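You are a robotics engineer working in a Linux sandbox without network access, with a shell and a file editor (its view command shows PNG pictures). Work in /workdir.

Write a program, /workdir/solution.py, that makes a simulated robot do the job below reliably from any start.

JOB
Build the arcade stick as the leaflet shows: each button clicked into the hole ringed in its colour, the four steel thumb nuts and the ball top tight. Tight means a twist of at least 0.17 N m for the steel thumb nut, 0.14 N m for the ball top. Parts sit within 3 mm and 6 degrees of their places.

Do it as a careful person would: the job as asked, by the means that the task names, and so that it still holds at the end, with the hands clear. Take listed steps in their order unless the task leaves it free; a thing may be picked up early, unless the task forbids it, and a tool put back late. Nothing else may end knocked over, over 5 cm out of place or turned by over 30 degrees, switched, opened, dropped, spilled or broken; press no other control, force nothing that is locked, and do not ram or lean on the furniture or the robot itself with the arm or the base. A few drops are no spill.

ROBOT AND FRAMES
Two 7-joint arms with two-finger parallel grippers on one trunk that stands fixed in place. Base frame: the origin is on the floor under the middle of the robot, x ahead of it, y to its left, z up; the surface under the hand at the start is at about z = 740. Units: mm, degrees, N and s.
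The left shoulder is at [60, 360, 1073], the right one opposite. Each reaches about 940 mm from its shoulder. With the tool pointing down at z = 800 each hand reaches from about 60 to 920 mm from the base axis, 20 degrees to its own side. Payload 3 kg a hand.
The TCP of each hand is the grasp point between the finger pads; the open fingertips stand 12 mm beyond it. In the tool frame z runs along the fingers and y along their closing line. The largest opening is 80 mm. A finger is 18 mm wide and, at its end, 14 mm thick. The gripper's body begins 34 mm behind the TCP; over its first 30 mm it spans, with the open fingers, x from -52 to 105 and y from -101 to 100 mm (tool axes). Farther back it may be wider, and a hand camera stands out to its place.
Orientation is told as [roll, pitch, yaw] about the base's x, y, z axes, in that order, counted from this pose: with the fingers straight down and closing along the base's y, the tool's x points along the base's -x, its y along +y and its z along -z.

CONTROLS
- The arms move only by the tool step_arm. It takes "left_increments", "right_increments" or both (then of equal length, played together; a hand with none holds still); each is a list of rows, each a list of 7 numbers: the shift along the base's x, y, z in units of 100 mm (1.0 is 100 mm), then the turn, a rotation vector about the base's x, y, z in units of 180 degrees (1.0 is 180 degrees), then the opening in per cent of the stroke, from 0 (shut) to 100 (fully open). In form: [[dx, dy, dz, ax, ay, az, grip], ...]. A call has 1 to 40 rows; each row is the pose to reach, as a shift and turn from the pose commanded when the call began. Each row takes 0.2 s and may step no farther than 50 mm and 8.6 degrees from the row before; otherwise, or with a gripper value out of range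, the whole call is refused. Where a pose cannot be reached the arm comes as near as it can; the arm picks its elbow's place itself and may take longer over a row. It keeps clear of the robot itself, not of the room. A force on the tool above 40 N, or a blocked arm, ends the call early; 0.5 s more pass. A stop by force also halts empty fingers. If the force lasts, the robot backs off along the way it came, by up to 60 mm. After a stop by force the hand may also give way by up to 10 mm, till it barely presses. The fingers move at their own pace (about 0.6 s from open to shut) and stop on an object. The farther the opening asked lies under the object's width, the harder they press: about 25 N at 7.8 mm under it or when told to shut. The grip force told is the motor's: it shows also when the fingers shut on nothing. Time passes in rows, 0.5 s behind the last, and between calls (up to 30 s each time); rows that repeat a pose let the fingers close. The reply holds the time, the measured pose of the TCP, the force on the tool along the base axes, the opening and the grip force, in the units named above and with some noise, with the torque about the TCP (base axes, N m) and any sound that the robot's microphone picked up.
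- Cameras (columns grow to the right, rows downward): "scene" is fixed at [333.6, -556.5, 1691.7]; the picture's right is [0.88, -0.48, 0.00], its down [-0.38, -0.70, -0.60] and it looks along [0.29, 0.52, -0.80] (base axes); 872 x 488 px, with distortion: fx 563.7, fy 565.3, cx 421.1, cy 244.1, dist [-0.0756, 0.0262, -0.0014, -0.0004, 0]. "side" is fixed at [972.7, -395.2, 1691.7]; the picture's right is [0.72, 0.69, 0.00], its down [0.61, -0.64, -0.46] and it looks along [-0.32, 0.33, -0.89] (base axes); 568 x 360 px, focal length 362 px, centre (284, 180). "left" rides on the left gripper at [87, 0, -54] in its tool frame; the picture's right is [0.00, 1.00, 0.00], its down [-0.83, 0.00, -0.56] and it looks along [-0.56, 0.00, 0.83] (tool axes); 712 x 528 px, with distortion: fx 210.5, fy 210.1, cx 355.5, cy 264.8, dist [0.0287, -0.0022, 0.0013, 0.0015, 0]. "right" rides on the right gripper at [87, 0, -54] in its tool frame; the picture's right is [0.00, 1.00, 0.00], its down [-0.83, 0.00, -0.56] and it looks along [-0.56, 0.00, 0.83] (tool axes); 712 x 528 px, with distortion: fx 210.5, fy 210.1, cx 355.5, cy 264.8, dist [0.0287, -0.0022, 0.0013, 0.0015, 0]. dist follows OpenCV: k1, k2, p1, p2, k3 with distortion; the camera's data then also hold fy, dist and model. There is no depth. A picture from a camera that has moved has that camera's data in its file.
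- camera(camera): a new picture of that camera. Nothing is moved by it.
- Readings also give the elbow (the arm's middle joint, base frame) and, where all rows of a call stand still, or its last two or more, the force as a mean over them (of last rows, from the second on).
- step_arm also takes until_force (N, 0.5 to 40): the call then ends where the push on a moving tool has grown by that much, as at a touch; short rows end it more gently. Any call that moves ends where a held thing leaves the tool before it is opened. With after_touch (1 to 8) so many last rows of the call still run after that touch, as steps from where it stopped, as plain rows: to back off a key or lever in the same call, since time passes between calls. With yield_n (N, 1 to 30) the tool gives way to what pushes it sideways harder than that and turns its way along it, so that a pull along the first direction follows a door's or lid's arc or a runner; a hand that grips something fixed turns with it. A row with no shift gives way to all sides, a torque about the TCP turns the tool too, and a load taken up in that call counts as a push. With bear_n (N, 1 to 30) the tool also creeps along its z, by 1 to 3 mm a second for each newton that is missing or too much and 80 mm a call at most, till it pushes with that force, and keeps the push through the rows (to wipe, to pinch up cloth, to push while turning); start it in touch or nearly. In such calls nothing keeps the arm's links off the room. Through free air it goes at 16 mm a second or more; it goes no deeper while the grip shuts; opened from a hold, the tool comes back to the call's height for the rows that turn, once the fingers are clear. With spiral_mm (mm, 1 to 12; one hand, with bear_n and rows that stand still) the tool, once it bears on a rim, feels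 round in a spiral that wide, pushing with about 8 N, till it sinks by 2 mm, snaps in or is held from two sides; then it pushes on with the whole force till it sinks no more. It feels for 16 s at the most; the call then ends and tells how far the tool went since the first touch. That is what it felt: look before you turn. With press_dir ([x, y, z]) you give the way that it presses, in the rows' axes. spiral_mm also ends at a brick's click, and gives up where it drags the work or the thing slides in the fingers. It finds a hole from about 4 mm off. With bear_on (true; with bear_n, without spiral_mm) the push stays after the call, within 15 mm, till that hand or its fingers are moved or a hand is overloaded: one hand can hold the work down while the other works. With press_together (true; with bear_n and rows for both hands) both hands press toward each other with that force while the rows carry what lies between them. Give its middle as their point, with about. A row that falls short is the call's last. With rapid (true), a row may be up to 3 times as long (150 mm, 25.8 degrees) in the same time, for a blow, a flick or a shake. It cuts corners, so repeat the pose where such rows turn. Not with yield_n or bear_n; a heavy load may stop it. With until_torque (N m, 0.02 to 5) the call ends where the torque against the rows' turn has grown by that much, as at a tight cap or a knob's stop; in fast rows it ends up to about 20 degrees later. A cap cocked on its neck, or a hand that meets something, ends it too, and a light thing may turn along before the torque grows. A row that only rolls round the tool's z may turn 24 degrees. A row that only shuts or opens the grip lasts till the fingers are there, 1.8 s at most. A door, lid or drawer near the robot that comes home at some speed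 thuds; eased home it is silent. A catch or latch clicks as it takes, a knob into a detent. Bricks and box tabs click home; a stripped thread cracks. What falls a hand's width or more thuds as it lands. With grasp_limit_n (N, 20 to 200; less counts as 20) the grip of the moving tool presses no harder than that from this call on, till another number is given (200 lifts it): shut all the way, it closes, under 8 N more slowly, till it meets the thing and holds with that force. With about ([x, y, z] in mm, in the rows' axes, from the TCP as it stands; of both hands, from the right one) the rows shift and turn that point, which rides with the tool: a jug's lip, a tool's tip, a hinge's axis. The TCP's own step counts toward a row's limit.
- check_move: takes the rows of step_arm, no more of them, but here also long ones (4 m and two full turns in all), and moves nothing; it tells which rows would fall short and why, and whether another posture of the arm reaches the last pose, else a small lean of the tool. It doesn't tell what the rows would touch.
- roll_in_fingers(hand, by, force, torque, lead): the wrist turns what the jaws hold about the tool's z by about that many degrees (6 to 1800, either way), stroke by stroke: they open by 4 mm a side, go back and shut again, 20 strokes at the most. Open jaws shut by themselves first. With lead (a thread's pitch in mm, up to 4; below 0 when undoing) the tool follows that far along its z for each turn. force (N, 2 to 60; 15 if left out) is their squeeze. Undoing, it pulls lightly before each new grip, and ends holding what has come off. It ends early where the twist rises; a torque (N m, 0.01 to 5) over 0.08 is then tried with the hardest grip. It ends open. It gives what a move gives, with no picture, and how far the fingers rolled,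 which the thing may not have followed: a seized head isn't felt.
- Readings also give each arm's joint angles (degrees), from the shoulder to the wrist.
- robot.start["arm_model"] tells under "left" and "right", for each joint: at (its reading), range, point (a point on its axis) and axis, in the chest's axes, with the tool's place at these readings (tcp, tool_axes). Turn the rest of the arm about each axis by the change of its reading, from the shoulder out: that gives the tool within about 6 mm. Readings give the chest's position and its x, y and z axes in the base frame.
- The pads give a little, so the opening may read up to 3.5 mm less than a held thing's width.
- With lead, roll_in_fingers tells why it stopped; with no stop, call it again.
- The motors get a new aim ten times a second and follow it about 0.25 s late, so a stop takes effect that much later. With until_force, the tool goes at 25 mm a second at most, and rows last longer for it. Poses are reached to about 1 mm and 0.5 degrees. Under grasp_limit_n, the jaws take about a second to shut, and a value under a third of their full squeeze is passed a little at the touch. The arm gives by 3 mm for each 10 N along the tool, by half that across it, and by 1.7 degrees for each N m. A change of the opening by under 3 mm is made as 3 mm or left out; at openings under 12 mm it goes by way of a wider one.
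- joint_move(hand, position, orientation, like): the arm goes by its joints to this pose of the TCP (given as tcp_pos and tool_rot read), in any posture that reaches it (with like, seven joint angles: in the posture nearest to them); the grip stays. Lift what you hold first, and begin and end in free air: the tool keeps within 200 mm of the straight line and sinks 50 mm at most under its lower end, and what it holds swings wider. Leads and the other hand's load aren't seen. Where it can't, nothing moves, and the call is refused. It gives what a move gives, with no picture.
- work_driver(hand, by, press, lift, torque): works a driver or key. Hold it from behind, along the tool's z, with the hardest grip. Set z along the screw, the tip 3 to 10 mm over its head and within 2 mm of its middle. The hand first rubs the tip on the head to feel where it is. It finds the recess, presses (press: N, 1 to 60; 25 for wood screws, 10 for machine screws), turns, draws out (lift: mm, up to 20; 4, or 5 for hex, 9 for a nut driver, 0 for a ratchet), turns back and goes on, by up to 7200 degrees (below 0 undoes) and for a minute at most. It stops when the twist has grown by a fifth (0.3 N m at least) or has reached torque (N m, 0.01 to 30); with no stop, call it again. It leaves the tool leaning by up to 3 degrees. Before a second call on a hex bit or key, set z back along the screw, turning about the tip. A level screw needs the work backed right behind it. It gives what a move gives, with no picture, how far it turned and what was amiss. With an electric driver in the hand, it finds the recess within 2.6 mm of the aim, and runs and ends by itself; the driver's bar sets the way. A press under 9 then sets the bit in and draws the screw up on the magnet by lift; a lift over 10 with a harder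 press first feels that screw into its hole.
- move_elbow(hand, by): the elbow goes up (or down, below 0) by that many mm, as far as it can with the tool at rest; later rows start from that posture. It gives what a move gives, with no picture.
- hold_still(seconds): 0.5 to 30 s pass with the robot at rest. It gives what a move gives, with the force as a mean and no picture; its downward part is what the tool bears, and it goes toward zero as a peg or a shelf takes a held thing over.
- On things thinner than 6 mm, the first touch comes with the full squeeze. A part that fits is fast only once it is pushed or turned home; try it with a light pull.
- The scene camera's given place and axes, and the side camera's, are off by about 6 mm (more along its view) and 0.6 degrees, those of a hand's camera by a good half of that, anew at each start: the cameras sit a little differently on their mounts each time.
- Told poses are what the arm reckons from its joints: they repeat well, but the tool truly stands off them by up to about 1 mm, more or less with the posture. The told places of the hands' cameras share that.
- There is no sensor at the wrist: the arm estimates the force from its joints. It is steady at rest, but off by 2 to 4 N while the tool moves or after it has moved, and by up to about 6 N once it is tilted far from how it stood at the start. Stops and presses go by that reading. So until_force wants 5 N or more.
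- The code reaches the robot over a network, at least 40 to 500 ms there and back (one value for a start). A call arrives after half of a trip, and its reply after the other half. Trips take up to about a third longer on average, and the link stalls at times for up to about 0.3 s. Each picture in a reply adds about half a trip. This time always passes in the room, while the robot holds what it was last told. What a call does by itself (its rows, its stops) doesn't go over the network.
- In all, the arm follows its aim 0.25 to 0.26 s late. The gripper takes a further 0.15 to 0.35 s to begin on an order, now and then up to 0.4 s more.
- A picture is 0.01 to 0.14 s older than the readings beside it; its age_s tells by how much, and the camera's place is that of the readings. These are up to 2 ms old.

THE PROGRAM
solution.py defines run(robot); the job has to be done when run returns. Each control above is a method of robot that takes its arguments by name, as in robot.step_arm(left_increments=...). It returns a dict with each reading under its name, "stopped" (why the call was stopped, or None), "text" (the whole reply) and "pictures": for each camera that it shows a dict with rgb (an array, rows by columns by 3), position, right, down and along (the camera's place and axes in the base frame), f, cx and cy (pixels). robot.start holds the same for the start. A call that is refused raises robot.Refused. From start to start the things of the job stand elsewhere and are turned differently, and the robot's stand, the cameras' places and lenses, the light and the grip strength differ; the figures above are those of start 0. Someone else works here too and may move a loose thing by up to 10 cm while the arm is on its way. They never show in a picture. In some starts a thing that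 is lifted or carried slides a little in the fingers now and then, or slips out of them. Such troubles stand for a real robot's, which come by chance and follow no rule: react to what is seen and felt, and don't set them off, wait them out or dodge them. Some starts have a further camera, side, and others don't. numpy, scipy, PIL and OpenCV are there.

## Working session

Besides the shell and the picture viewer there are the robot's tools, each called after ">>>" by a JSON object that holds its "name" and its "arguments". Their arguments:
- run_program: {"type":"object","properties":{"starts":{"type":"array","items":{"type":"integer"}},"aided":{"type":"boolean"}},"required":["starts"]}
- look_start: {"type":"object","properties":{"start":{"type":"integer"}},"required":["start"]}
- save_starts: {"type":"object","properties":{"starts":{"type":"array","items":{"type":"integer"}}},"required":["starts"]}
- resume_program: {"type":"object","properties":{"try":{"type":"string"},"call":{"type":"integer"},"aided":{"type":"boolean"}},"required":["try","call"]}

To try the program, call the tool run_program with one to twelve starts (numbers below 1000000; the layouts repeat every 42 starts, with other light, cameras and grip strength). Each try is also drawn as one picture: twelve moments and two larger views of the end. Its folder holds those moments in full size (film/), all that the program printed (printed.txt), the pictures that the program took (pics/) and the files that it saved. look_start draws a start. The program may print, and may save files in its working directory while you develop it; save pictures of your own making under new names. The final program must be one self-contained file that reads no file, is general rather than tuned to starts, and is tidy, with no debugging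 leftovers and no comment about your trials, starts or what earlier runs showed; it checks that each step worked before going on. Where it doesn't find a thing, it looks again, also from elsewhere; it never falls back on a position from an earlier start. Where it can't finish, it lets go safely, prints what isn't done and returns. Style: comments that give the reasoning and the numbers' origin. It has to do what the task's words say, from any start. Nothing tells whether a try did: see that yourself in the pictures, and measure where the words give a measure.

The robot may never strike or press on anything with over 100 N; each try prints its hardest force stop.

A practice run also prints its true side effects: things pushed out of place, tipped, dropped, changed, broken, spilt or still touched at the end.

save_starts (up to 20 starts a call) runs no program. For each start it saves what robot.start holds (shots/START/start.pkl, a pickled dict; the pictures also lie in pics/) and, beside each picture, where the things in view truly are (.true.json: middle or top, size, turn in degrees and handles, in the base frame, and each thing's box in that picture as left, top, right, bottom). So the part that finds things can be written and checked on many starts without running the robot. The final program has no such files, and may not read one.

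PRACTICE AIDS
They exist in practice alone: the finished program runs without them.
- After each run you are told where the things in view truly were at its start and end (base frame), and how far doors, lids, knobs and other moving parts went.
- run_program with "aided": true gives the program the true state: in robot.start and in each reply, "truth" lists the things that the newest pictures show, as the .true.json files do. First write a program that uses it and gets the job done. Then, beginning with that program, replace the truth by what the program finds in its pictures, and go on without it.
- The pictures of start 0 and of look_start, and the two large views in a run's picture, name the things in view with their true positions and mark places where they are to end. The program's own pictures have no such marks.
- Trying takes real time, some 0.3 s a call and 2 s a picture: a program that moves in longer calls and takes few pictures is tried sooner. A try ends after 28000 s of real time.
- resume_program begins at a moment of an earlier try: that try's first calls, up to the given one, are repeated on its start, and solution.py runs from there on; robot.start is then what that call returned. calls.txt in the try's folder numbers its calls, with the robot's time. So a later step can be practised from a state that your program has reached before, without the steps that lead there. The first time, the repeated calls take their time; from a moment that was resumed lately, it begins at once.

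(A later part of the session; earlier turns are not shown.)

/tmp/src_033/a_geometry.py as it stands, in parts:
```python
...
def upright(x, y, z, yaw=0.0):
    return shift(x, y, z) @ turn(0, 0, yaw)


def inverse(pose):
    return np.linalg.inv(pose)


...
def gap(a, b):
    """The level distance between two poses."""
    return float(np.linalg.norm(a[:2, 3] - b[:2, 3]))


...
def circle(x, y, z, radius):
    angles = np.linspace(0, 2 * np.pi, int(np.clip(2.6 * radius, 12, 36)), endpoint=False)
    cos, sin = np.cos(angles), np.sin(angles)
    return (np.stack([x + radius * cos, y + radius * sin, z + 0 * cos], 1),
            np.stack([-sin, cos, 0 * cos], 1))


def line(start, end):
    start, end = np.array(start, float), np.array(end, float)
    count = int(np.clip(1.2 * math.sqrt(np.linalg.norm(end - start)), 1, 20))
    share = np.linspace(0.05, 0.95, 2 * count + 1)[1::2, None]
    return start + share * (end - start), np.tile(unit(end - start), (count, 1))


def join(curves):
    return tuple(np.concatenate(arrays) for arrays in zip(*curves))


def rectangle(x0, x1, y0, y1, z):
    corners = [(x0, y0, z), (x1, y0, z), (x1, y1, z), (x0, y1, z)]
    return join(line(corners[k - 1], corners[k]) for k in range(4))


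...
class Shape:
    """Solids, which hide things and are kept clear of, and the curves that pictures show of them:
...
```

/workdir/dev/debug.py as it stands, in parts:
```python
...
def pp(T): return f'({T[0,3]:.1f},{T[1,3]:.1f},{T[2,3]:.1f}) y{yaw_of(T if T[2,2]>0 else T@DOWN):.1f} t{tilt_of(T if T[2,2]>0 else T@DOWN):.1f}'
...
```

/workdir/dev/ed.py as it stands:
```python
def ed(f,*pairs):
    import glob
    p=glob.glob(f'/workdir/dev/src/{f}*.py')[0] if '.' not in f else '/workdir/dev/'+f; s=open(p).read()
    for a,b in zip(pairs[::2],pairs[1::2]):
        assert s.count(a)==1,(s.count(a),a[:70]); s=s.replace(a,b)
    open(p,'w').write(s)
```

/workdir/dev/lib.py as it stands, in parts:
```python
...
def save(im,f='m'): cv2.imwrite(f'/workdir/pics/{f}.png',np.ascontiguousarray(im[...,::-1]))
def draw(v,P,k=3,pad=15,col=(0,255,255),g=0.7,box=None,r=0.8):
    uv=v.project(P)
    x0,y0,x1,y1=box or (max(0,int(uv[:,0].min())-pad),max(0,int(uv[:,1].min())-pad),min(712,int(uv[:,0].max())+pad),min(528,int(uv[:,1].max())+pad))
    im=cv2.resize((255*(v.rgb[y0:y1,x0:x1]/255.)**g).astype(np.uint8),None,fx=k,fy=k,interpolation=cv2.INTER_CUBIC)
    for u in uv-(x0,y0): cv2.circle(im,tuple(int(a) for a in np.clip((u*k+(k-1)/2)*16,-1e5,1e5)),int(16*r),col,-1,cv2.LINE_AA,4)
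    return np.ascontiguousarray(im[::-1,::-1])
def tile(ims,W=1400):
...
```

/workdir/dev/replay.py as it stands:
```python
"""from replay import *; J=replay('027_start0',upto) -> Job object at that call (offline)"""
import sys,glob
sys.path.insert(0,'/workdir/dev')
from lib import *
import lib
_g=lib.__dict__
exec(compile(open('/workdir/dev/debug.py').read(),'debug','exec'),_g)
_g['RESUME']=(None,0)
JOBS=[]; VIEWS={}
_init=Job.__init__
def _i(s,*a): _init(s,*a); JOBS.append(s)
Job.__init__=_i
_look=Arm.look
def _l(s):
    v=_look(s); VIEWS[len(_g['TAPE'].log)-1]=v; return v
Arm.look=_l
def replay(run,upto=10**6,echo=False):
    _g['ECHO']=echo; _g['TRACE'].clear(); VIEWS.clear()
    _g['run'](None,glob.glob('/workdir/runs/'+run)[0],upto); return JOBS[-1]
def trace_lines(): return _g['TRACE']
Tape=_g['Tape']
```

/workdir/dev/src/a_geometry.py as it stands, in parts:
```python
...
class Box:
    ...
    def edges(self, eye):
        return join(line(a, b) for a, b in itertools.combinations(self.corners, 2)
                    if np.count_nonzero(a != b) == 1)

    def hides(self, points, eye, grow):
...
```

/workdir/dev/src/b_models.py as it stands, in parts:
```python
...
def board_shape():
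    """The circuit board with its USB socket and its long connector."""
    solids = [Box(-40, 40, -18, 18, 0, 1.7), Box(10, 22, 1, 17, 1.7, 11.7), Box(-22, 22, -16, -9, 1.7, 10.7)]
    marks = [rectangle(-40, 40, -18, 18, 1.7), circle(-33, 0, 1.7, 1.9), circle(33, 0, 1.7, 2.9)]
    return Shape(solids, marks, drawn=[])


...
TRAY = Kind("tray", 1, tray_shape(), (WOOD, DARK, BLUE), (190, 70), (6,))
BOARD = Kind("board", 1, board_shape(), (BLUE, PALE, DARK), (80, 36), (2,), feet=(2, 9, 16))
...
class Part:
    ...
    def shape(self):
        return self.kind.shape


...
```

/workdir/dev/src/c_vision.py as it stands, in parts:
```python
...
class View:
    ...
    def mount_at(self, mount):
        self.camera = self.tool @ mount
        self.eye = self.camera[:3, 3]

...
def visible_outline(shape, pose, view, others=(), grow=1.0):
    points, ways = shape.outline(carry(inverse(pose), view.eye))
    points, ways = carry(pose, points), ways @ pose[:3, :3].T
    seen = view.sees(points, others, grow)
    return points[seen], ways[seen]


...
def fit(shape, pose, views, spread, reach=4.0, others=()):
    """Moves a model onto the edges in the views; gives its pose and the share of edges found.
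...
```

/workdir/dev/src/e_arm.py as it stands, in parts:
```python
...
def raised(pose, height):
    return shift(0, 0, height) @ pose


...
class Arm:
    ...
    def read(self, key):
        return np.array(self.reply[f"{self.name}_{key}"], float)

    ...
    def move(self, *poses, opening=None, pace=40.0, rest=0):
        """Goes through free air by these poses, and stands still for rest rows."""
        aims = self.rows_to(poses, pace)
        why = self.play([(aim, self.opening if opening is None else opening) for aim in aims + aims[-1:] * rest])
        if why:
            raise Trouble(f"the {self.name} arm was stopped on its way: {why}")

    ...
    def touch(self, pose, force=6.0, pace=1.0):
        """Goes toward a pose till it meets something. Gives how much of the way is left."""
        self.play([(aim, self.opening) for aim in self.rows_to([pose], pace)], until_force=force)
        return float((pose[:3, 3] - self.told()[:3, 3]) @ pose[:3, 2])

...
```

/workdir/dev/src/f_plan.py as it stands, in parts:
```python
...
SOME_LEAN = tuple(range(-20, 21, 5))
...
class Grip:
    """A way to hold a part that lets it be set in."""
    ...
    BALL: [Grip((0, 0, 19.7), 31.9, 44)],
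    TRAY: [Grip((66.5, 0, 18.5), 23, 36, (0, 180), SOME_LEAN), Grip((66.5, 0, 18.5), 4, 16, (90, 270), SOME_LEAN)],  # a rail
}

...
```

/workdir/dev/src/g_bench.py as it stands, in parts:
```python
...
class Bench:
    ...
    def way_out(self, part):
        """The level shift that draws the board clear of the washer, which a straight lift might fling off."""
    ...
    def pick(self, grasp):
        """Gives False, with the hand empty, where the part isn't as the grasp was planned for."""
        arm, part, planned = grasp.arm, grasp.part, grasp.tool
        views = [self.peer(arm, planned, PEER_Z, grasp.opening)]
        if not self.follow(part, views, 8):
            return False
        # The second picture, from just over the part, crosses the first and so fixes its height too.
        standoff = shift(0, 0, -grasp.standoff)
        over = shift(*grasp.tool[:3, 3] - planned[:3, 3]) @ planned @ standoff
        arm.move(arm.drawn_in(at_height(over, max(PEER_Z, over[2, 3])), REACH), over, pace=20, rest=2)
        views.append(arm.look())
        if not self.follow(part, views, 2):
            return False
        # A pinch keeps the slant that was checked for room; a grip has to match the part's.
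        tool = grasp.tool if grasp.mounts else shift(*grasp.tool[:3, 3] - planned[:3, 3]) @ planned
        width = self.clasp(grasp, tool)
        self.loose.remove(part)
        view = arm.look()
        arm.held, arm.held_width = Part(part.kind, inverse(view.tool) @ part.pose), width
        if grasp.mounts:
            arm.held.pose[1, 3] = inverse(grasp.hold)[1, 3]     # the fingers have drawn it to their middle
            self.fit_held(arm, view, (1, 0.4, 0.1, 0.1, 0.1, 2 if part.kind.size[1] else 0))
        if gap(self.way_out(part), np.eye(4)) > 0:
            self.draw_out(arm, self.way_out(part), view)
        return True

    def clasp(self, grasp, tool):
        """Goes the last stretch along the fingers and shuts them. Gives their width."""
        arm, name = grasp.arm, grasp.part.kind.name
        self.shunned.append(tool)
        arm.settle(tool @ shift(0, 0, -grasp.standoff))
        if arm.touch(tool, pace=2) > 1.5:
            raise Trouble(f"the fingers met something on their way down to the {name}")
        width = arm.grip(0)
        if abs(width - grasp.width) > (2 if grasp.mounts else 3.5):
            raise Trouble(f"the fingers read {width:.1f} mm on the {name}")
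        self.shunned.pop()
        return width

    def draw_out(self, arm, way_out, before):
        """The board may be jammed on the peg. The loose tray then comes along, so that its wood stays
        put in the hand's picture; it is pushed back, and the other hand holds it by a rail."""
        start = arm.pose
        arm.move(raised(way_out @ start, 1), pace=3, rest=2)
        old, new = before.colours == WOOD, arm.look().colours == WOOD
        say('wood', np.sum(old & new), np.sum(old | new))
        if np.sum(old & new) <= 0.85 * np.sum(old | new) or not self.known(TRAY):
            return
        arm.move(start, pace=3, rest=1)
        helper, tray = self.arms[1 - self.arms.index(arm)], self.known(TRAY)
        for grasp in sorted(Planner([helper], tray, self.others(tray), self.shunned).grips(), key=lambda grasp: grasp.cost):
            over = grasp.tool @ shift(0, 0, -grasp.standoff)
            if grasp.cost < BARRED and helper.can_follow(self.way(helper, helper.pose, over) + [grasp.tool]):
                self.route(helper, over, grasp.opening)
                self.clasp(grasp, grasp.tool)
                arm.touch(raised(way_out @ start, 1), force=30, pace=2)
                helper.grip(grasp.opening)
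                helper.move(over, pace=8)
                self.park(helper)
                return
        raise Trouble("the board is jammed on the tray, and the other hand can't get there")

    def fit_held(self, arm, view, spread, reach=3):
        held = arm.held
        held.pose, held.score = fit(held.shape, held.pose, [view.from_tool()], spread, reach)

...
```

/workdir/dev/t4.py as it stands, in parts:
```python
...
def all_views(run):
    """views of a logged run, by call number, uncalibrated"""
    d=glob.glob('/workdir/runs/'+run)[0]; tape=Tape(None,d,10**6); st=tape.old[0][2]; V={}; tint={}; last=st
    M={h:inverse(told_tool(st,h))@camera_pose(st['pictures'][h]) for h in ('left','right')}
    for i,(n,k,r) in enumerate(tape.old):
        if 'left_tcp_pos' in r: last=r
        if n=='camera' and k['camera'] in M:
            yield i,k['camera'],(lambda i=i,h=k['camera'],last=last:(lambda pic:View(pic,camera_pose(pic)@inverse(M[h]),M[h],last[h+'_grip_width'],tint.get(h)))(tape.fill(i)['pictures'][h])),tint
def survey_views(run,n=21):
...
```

```bash
cd /workdir/dev; cat > /tmp/e.py <<'E'
from ed import ed
import re
s=open('src/g_bench.py').read(); i=s.index('    def draw_out'); j=s.index('    def fit_held'); open('/tmp/draw_out.py','w').write(s[i:j]); open('src/g_bench.py','w').write(s[:i]+s[j:])
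ed('g','''        if gap(self.way_out(part), np.eye(4)) > 0:
            self.draw_out(arm, self.way_out(part), view)
''','''        if gap(self.way_out(part), np.eye(4)) > 0:
            arm.move(raised(self.way_out(part) @ arm.pose, 1), pace=3)
''','if arm.touch(tool, pace=2) > 1.5:','if arm.touch(tool, pace=2) > 3:')
ed('f','''    TRAY: [Grip((66.5, 0, 18.5), 23, 36, (0, 180), SOME_LEAN), Grip((66.5, 0, 18.5), 4, 16, (90, 270), SOME_LEAN)],  # a rail
''','')
ed('a','''        return join(line(a, b) for a, b in itertools.combinations(self.corners, 2)
                    if np.count_nonzero(a != b) == 1)
''','''        """Its silhouette: the edges at which a face toward the eye meets one that is turned away."""
        facing = np.where(self.corners == self.low, eye < self.low, eye > self.high)
        return join(line(a, b) for (a, faces), (b, _) in itertools.combinations(zip(self.corners, facing), 2)
                    if np.count_nonzero(a != b) == 1 and np.count_nonzero(faces[a == b]) == 1)
''')
ed('b','''    marks = [rectangle(-40, 40, -18, 18, 1.7), circle(-33, 0, 1.7, 1.9), circle(33, 0, 1.7, 2.9)]
    return Shape(solids, marks, drawn=[])
''','''    return Shape(solids, [circle(-33, 0, 1.7, 1.9), circle(33, 0, 1.7, 2.9)])
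''')
E
PYTHONPATH=. python3 /tmp/e.py; cat > t.py <<'E'
from t4 import *
ims=[]
for run,calls,T in (('034_start5',(48,50),upright(796.5,19,755.2,-91.6)),('034_start5',(64,66),upright(415.5,60.7,740,-151.4)),('033_start0',(68,70),upright(415.5,44,740,159.3))):
    V,case=survey_views(run); M={v.hand:inverse(v.tool)@v.camera for v in V}; W=[]
    for i,h,f,tint in all_views(run):
        if i in calls: v=f(); v.mount_at(M[h]); W.append(v)
    for name,sh in (('all',BOARD.shape),('plate',Shape(BOARD.shape.solids,BOARD.shape.marks,BOARD.shape.solids[:1]))):
        p,s=fit(sh,T,W,(3,3,8,15,15,8),4); print(run,name,pp(p),round(s,2))
    for v in W: ims.append(draw(v,visible_outline(BOARD.shape,p,v)[0],k=3.5,pad=6,r=1.2))
save(tile(ims))
E
python3 t.py
```

```text
034_start5 all (797.2,18.5,754.3) yaw -91.5 tilt 0.2 0.82
034_start5 plate (797.1,18.5,754.4) yaw -91.5 tilt 0.3 0.94
034_start5 all (414.9,60.7,739.8) yaw -151.3 tilt 0.5 0.63
034_start5 plate (415.0,61.0,740.1) yaw -151.4 tilt 0.7 0.8
033_start0 all (415.8,44.1,740.2) yaw 159.6 tilt 0.4 0.72
033_start0 plate (416.0,44.2,740.3) yaw 159.4 tilt 0.3 0.88
```

View /workdir/pics/m.png

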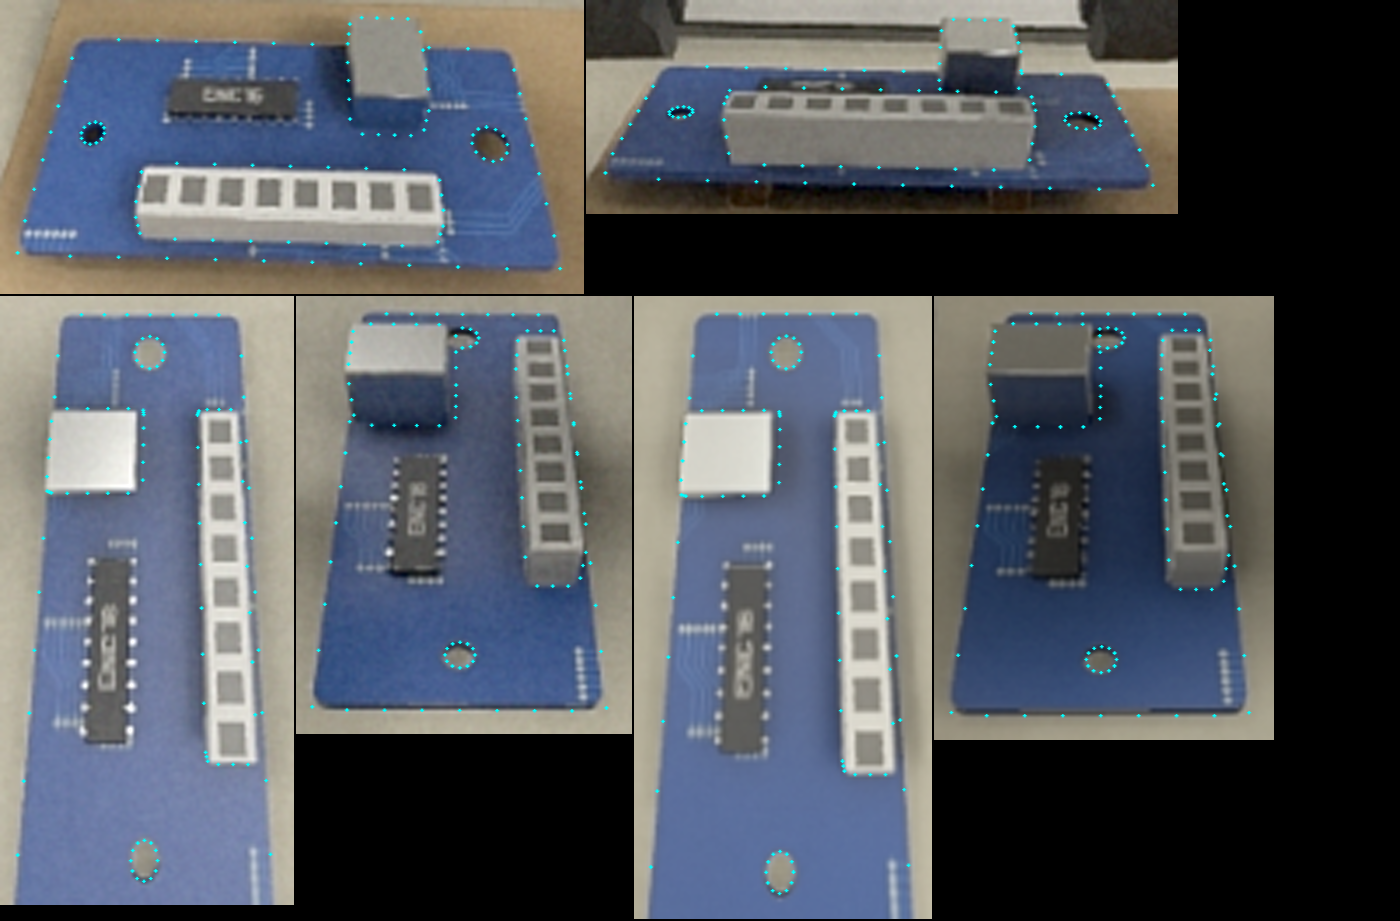

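```bash
cd /workdir/dev; ls; wc -l src/*; cat build.py; cat ed.py
```

```text
__pycache__
base0.py
base1.py
build.py
debug.py
e1.py
ed.py
fix0L.npy
fix0R.npy
grip.txt
hdr.py
lib.py
m1.py
m2.py
m3.py
m4.py
m5.py
m6.py
mkj.py
replay.py
src
t.py
t10.py
t11.py
t12.py
t13.py
t2.py
t3.py
t4.py
t5.py
t6.py
t7.py
t8.py
t9.py
t_feas.py
t_find.py
t_layout.py
t_leaf.py
t_plan.py
traces.py
v1.py
view.py
vis0.py
x1.py
x2.py
x3.py
x4.py
  217 src/a_geometry.py
  132 src/b_models.py
  189 src/c_vision.py
  241 src/d_find.py
  146 src/e_arm.py
  204 src/f_plan.py
  277 src/g_bench.py
  196 src/h_job.py
 1602 total
import glob,sys
s=''.join(open(f).read() for f in sorted(glob.glob('/workdir/dev/src/*.py')))
a=sys.argv[1:]
if a[:1]!=['final']:
    src=(glob.glob(f'/workdir/runs/{a[0]}')[0],int(a[1])) if len(a)>1 and a[0]!='-' else (None,0)
    s+=open('/workdir/dev/debug.py').read().replace("exec(open('/workdir/dev/traces.py').read())",open('/workdir/dev/traces.py').read())+f'\nRESUME={src!r}\n'
    if len(a)>2: s+=open(a[2]).read()
compile(s,'solution.py','exec'); open('/workdir/solution.py','w').write(s); print(len(s.split('\n')),'lines')
def ed(f,*pairs):
    import glob
    p=glob.glob(f'/workdir/dev/src/{f}*.py')[0] if '.' not in f else '/workdir/dev/'+f; s=open(p).read()
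    for a,b in zip(pairs[::2],pairs[1::2]):
        assert s.count(a)==1,(s.count(a),a[:70]); s=s.replace(a,b)
    open(p,'w').write(s)
```

```bash
cd /workdir/dev; cat src/a_geometry.py src/b_models.py
```

```text
"""Builds the arcade stick in the leaflet's order, with the two hand cameras as its eyes.

Every part is a small solid model that is fitted to the edges in the pictures. A grasp is
chosen by reach and by clearance from all known things; the held part and its place are then
measured in one picture, and the part is set in by touch. Units: mm, degrees, N, N m.
"""
import copy
import dataclasses
import functools
import itertools
import math

import cv2
import numpy as np
from scipy.optimize import linear_sum_assignment
from scipy.spatial.transform import Rotation

TABLE_Z = 740.0
UP = np.array([0.0, 0.0, 1.0])


# ---------------------------------------------------------------- poses (4 x 4 matrices)

def shift(x, y, z):
    pose = np.eye(4)
    pose[:3, 3] = x, y, z
    return pose


def turn(x, y, z):
    """The pose that turns by this rotation vector."""
    pose = np.eye(4)
    pose[:3, :3] = cv2.Rodrigues(np.radians([float(x), float(y), float(z)]))[0]
    return pose


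def upright(x, y, z, yaw=0.0):
    return shift(x, y, z) @ turn(0, 0, yaw)


def inverse(pose):
    return np.linalg.inv(pose)


def carry(pose, points):
    return np.asarray(points, float) @ pose[:3, :3].T + pose[:3, 3]


def yaw_of(pose):
    return math.degrees(math.atan2(pose[1, 0] - pose[0, 1], pose[0, 0] + pose[1, 1]))


def tilt_of(pose):
    return math.degrees(math.acos(np.clip(pose[2, 2], -1, 1)))


def rotvec_of(pose):
    return Rotation.from_matrix(pose[:3, :3]).as_rotvec(degrees=True)


def wrap(angle, period=360.0):
    return (angle + period / 2) % period - period / 2


def gap(a, b):
    """The level distance between two poses."""
    return float(np.linalg.norm(a[:2, 3] - b[:2, 3]))


def unit(vectors):
    return vectors / np.maximum(np.linalg.norm(vectors, axis=-1, keepdims=True), 1e-9)


# ---------------------------------------------------------------- solid models
# A curve is a pair of arrays: points on it, and its directions there.

def circle(x, y, z, radius):
    angles = np.linspace(0, 2 * np.pi, int(np.clip(2.6 * radius, 12, 36)), endpoint=False)
    cos, sin = np.cos(angles), np.sin(angles)
    return (np.stack([x + radius * cos, y + radius * sin, z + 0 * cos], 1),
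            np.stack([-sin, cos, 0 * cos], 1))


def line(start, end):
    start, end = np.array(start, float), np.array(end, float)
    count = int(np.clip(1.2 * math.sqrt(np.linalg.norm(end - start)), 1, 20))
    share = np.linspace(0.05, 0.95, 2 * count + 1)[1::2, None]
    return start + share * (end - start), np.tile(unit(end - start), (count, 1))


def join(curves):
    return tuple(np.concatenate(arrays) for arrays in zip(*curves))


def rectangle(x0, x1, y0, y1, z):
    corners = [(x0, y0, z), (x1, y0, z), (x1, y1, z), (x0, y1, z)]
    return join(line(corners[k - 1], corners[k]) for k in range(4))


def span(low, high, step):
    return np.linspace(low, high, int(math.ceil((high - low) / step)) + 1)


def grid(*axes):
    return np.stack(np.meshgrid(*axes, indexing="ij"), -1).reshape(-1, len(axes))


def slab(start, way, low, high):
    """The stretch of the rays start + t * way that lies between low and high."""
    way = np.where(np.abs(way) < 1e-9, 1e-9, way)
    first, second = (low - start) / way, (high - start) / way
    return np.minimum(first, second), np.maximum(first, second)


class Box:
    def __init__(self, x0, x1, y0, y1, z0, z1):
        self.low = np.array([min(x0, x1), min(y0, y1), min(z0, z1)], float)
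        self.high = np.array([max(x0, x1), max(y0, y1), max(z0, z1)], float)
        self.corners = grid(*zip(self.low, self.high))

    def edges(self, eye):
        """Its silhouette: the edges at which a face toward the eye meets one that is turned away."""
        facing = np.where(self.corners == self.low, eye < self.low, eye > self.high)
        return join(line(a, b) for (a, faces), (b, _) in itertools.combinations(zip(self.corners, facing), 2)
                    if np.count_nonzero(a != b) == 1 and np.count_nonzero(faces[a == b]) == 1)

    def hides(self, points, eye, grow):
        enter, leave = slab(points, eye - points, self.low - grow, self.high + grow)
        return np.maximum(enter.max(1), 0) < np.minimum(leave.min(1), 1)

    def filling(self, step):
        return grid(*(span(low, high, step) for low, high in zip(self.low, self.high)))

    def distance(self, points):
        beyond = np.maximum(self.low - points, points - self.high)
        return np.linalg.norm(np.maximum(beyond, 0), axis=1) + np.minimum(beyond.max(1), 0)


class Cylinder:
    """An upright cylinder; its radius may be smaller by taper at the bottom."""

    def __init__(self, radius, z0, z1, x=0.0, y=0.0, taper=0.0):
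        self.radius, self.foot, self.z0, self.z1 = radius, radius - taper, z0, z1
        self.axis = np.array([x, y], float)

    def edges(self, eye):
        curves = [circle(*self.axis, self.z0, self.foot), circle(*self.axis, self.z1, self.radius)]
        way = eye[:2] - self.axis
        if np.linalg.norm(way) > 1.2 * self.radius:
            aside = math.acos(self.radius / np.linalg.norm(way))
            for angle in math.atan2(way[1], way[0]) + np.array([-aside, aside]):
                out = np.array([math.cos(angle), math.sin(angle)])
                curves.append(line((*self.axis + self.foot * out, self.z0), (*self.axis + self.radius * out, self.z1)))
        return join(curves)

    def hides(self, points, eye, grow):
        way, off = eye - points, points[:, :2] - self.axis
        enter, leave = slab(points[:, 2], way[:, 2], self.z0 - grow, self.z1 + grow)
        enter, leave = np.maximum(enter, 0), np.minimum(leave, 1)
        nearest = -(off * way[:, :2]).sum(1) / np.maximum((way[:, :2] ** 2).sum(1), 1e-9)
        miss = np.linalg.norm(off + np.clip(nearest, enter, leave)[:, None] * way[:, :2], axis=1)
        return (enter < leave) & (miss < self.foot + grow)

    def filling(self, step):
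        rings = [circle(*self.axis, z, radius)[0] for z in span(self.z0, self.z1, step)
                 for radius in span(0, self.radius, step)[1:]]
        return np.concatenate(rings)


class Sphere:
    def __init__(self, radius, z):
        self.radius, self.middle = radius, np.array([0.0, 0.0, z])

    def edges(self, eye):
        way = eye - self.middle
        along, share = unit(way), self.radius / np.linalg.norm(way)
        across = unit(np.cross(along, [1.0, 0.0, 0.0] if abs(along[0]) < 0.7 else [0.0, 1.0, 0.0]))
        axes = np.array([across, np.cross(along, across), along])
        points, ways = circle(0, 0, self.radius * share, self.radius * math.sqrt(1 - share ** 2))
        return self.middle + points @ axes, ways @ axes

    def hides(self, points, eye, grow):
        way, off = eye - points, points - self.middle
        nearest = np.clip(-(off * way).sum(1) / (way ** 2).sum(1), 0, 1)
        return np.linalg.norm(off + nearest[:, None] * way, axis=1) < self.radius + grow

    def filling(self, step):
        heights = span(-self.radius, self.radius, step)
        return np.concatenate([circle(0, 0, self.middle[2] + z, math.sqrt(self.radius ** 2 - z ** 2))[0]
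                               for z in heights])


class Shape:
    """Solids, which hide things and are kept clear of, and the curves that pictures show of them:
    the marks, and the edges of those solids that are drawn (all, unless told otherwise)."""

    def __init__(self, solids, marks=(), drawn=None):
        self.solids, self.marks = list(solids), list(marks)
        self.drawn = self.solids if drawn is None else drawn

    def hides(self, points, eye, grow):
        hidden = np.zeros(len(points), bool)
        for solid in self.solids:
            hidden |= solid.hides(points, eye, grow)
        return hidden

    def outline(self, eye):
        """The curves that an eye at this point of the shape's own frame sees."""
        curves = self.marks + [solid.edges(eye) for solid in self.drawn]
        points, ways = join(curves)
        seen = ~self.hides(points, eye, -0.15)
        return points[seen], ways[seen]

    def cloud(self):
        """Points all through the solids, close enough that no finger fits between them."""
        return np.concatenate([solid.filling(4.0) for solid in self.solids])


# ---------------------------------------------------------------- the parts
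# Sizes measured on the kit. Each frame has its origin under the part's middle, z up.

STUDS = [(x, y) for x in (-112, 112) for y in (-67, 67)]
LEVER_HOLE = (-76, -4)
BIG_HOLES = [(-18, 8), (-18, -30), (20, 20), (20, -18), (58, 20), (58, -18), (96, 14), (96, -24)]
SMALL_HOLES = [(-8, 58), (26, 58)]
RIM_Z = 46.0          # top of the case's walls, on which the panel lies
PANEL_TOP = 4.0
STUD_TOP = 58.5
SHAFT_TOP = 81.0      # tip of the lever's thread over its own foot
WASHER_PEG = (-66, 0, 22)       # its top, on the tray


def case_shape():
    walls = [Box(-125, 125, side * 77, side * 80, 0, RIM_Z) for side in (-1, 1)]
    walls += [Box(side * 122, side * 125, -80, 80, 0, RIM_Z) for side in (-1, 1)]
    posts = [Box(x / 112 * 102, x / 112 * 122, y / 67 * 57, y / 67 * 77, 0, RIM_Z) for x, y in STUDS]
    studs = [Cylinder(3, RIM_Z, STUD_TOP, x, y) for x, y in STUDS]
    marks = [rectangle(-125, 125, -80, 80, RIM_Z), rectangle(4, 86, -24, 14, 6.4)]     # rim, grey plate
    marks += [circle(x, -5, 14.3, 5) for x in (12, 78)]           # the board's standoffs
    return Shape(walls + posts + studs + [Box(-122, 122, -77, 77, 0, 6)], marks, drawn=studs)


def panel_shape():
    marks = [circle(x, y, PANEL_TOP, 18) for x, y in BIG_HOLES]     # the coloured rings
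    marks += [circle(x, y, PANEL_TOP, 11.8) for x, y in SMALL_HOLES + [LEVER_HOLE]]
    marks += [circle(x, y, PANEL_TOP, 3.5) for x, y in STUDS]
    marks.append(rectangle(-142, 142, -80, 80, PANEL_TOP))
    return Shape([Box(-142, 142, -80, 80, 0, PANEL_TOP)], marks, drawn=[])


def button_shape(body, flange, plunger):
    """Body, flange and plunger, with their rounded rims where pictures show them; the top is at 30."""
    return Shape([Cylinder(body, 0.9, 22.6, taper=1.5), Cylinder(flange, 22.6, 24), Cylinder(plunger, 24, 29)])


def tray_shape():
    """The wooden tray, with pegs for the washer and the sleeve and two rails for the board."""
    props = [Cylinder(5, 6, 22, -66), Cylinder(3.3, 6, 21, -22), Box(22, 27, -12, 12, 6, 15), Box(64, 69, -12, 12, 6, 15)]
    return Shape([Box(-95, 95, -35, 35, 0, 6)] + props, [rectangle(-95, 95, -35, 35, 6)], drawn=props)


def board_shape():
    """The circuit board with its USB socket and its long connector."""
    solids = [Box(-40, 40, -18, 18, 0, 1.7), Box(10, 22, 1, 17, 1.7, 11.7), Box(-22, 22, -16, -9, 1.7, 10.7)]
    return Shape(solids, [circle(-33, 0, 1.7, 1.9), circle(33, 0, 1.7, 2.9)])


def lever_shape():
    solids = [Box(-28, 28, -28, 28, 0, 25.5), Cylinder(10.5, 25.5, 33), Cylinder(4.5, 33, 73), Cylinder(3, 73, SHAFT_TOP)]
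    return Shape(solids, [rectangle(-28, 28, -28, 28, 25.5)], drawn=solids[2:])


TABLE, RED, YELLOW, BLUE, DARK, PALE, WOOD, UNSEEN = range(8)       # kinds of colour in a picture


@dataclasses.dataclass(eq=False)
class Kind:
    name: str
    count: int
    shape: Shape
    colours: tuple      # what its pixels look like; the first is the commonest
    size: tuple         # length and width seen from above; no width for a round thing
    levels: tuple       # heights over its foot that its body fills
    feet: tuple = (0,)  # heights over the table at which it may be found


def button_kind(name, colour):
    return Kind(name + " button", 2, button_shape(14.6, 16.5, 12.2), (colour,), (31, 0), (10, 23))


CASE = Kind("case", 1, case_shape(), (DARK, PALE), (250, 160), (4, 44))
PANEL = Kind("panel", 1, panel_shape(), (PALE, DARK), (284, 160), (4,), feet=(26,))
TRAY = Kind("tray", 1, tray_shape(), (WOOD, DARK, BLUE), (190, 70), (6,))
BOARD = Kind("board", 1, board_shape(), (BLUE, PALE, DARK), (80, 36), (2,), feet=(2, 9, 16))
LEVER = Kind("lever", 1, lever_shape(), (PALE, DARK), (56, 56), (10, 25))
NUT = Kind("thumb nut", 4, Shape([Cylinder(8, 0, 3.5), Cylinder(11, 3.5, 12.7)], [circle(0, 0, 12.7, 2.8)]),
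           (PALE, DARK), (22, 0), (7, 12))
SLEEVE = Kind("sleeve", 1, Shape([Cylinder(6.6, 0, 34.8)], [circle(0, 0, 34.8, 4.7)]), (DARK,), (13.5, 0), (10, 30),
              feet=(0, 6))
WASHER = Kind("washer", 1, Shape([Cylinder(19, 0, 2)], [circle(0, 0, 2, 7.3)]), (DARK,), (38, 0), (2,), feet=(16, 6, 0))
BALL = Kind("ball top", 1, Shape([Sphere(16.85, 16)]), (RED,), (34, 0), (16,))
SMALL_BUTTON = Kind("black button", 2, button_shape(11.6, 13.5, 9.4), (DARK,), (25, 0), (10, 23))
BUTTONS = {colour: button_kind(name, colour)
           for name, colour in (("red", RED), ("yellow", YELLOW), ("blue", BLUE), ("white", PALE))}
LEAFLET = Kind("leaflet", 1, Shape([Box(-150, 150, -210, 210, -2, 0)], [rectangle(-150, 150, -210, 210, 0)], drawn=[]),
               (PALE,), (310, 420), (0,))
PANEL_REST = Kind("panel's rest", 1, Shape([Box(-142, 142, -80, 80, -4, 0)]), (DARK,), (0, 0), (0,))
KINDS = [CASE, PANEL, TRAY, BOARD, LEVER, *BUTTONS.values(), SMALL_BUTTON, BALL, NUT, SLEEVE, WASHER]


@dataclasses.dataclass(eq=False)
class Part:
    kind: Kind
    pose: np.ndarray
    score: float = 1.0

    @property
    def shape(self):
        return self.kind.shape


# ---------------------------------------------------------------- the gripper, in the tool's frame

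TIP = 12.0      # the fingertips stand this far beyond the TCP


@functools.lru_cache(maxsize=64)
def finger_boxes(opening):
    """Each finger is 14 thick at its pad and flares to 26 on its way up to the body."""
    half = opening / 2
    return [Box(-9, 9, side * (half + inner), side * (half + outer), z0, z1) for side in (-1, 1)
            for inner, outer, z0, z1 in ((0, 14.3, -5.2, TIP), (6, 19, -11, -5.2), (10, 23, -17, -11), (12, 26.3, -36, -17))]


def finger_shape(opening):
    """What hides things from the hand's camera, which sees a pad end 9.6 beyond the TCP."""
    boxes = copy.deepcopy(finger_boxes(opening))
    for box in boxes:
        box.high[2] = min(box.high[2], 9.6)
    return Shape(boxes + [Box(-60, 33, -102, 102, -120, -37)])


def pad_shape(opening):
    """The dark pads' clearest edges: toward the finger, at the tip and at the far upper corner."""
    edges = [((8.4, 1.5, 9.6), (8.4, 8, 9.6)), ((8.4, 9.4, -4), (8.4, 9.4, 8.5)),
             ((-7.5, 8, -5.8), (7.5, 8, -5.8)), ((-8.4, 1.5, -5.8), (-8.4, 7.5, -5.8))]
    ends = np.array(edges) + [0, opening / 2, 0]
    return Shape([], [line(*pair * [1, side, 1]) for pair in ends for side in (-1, 1)])
```

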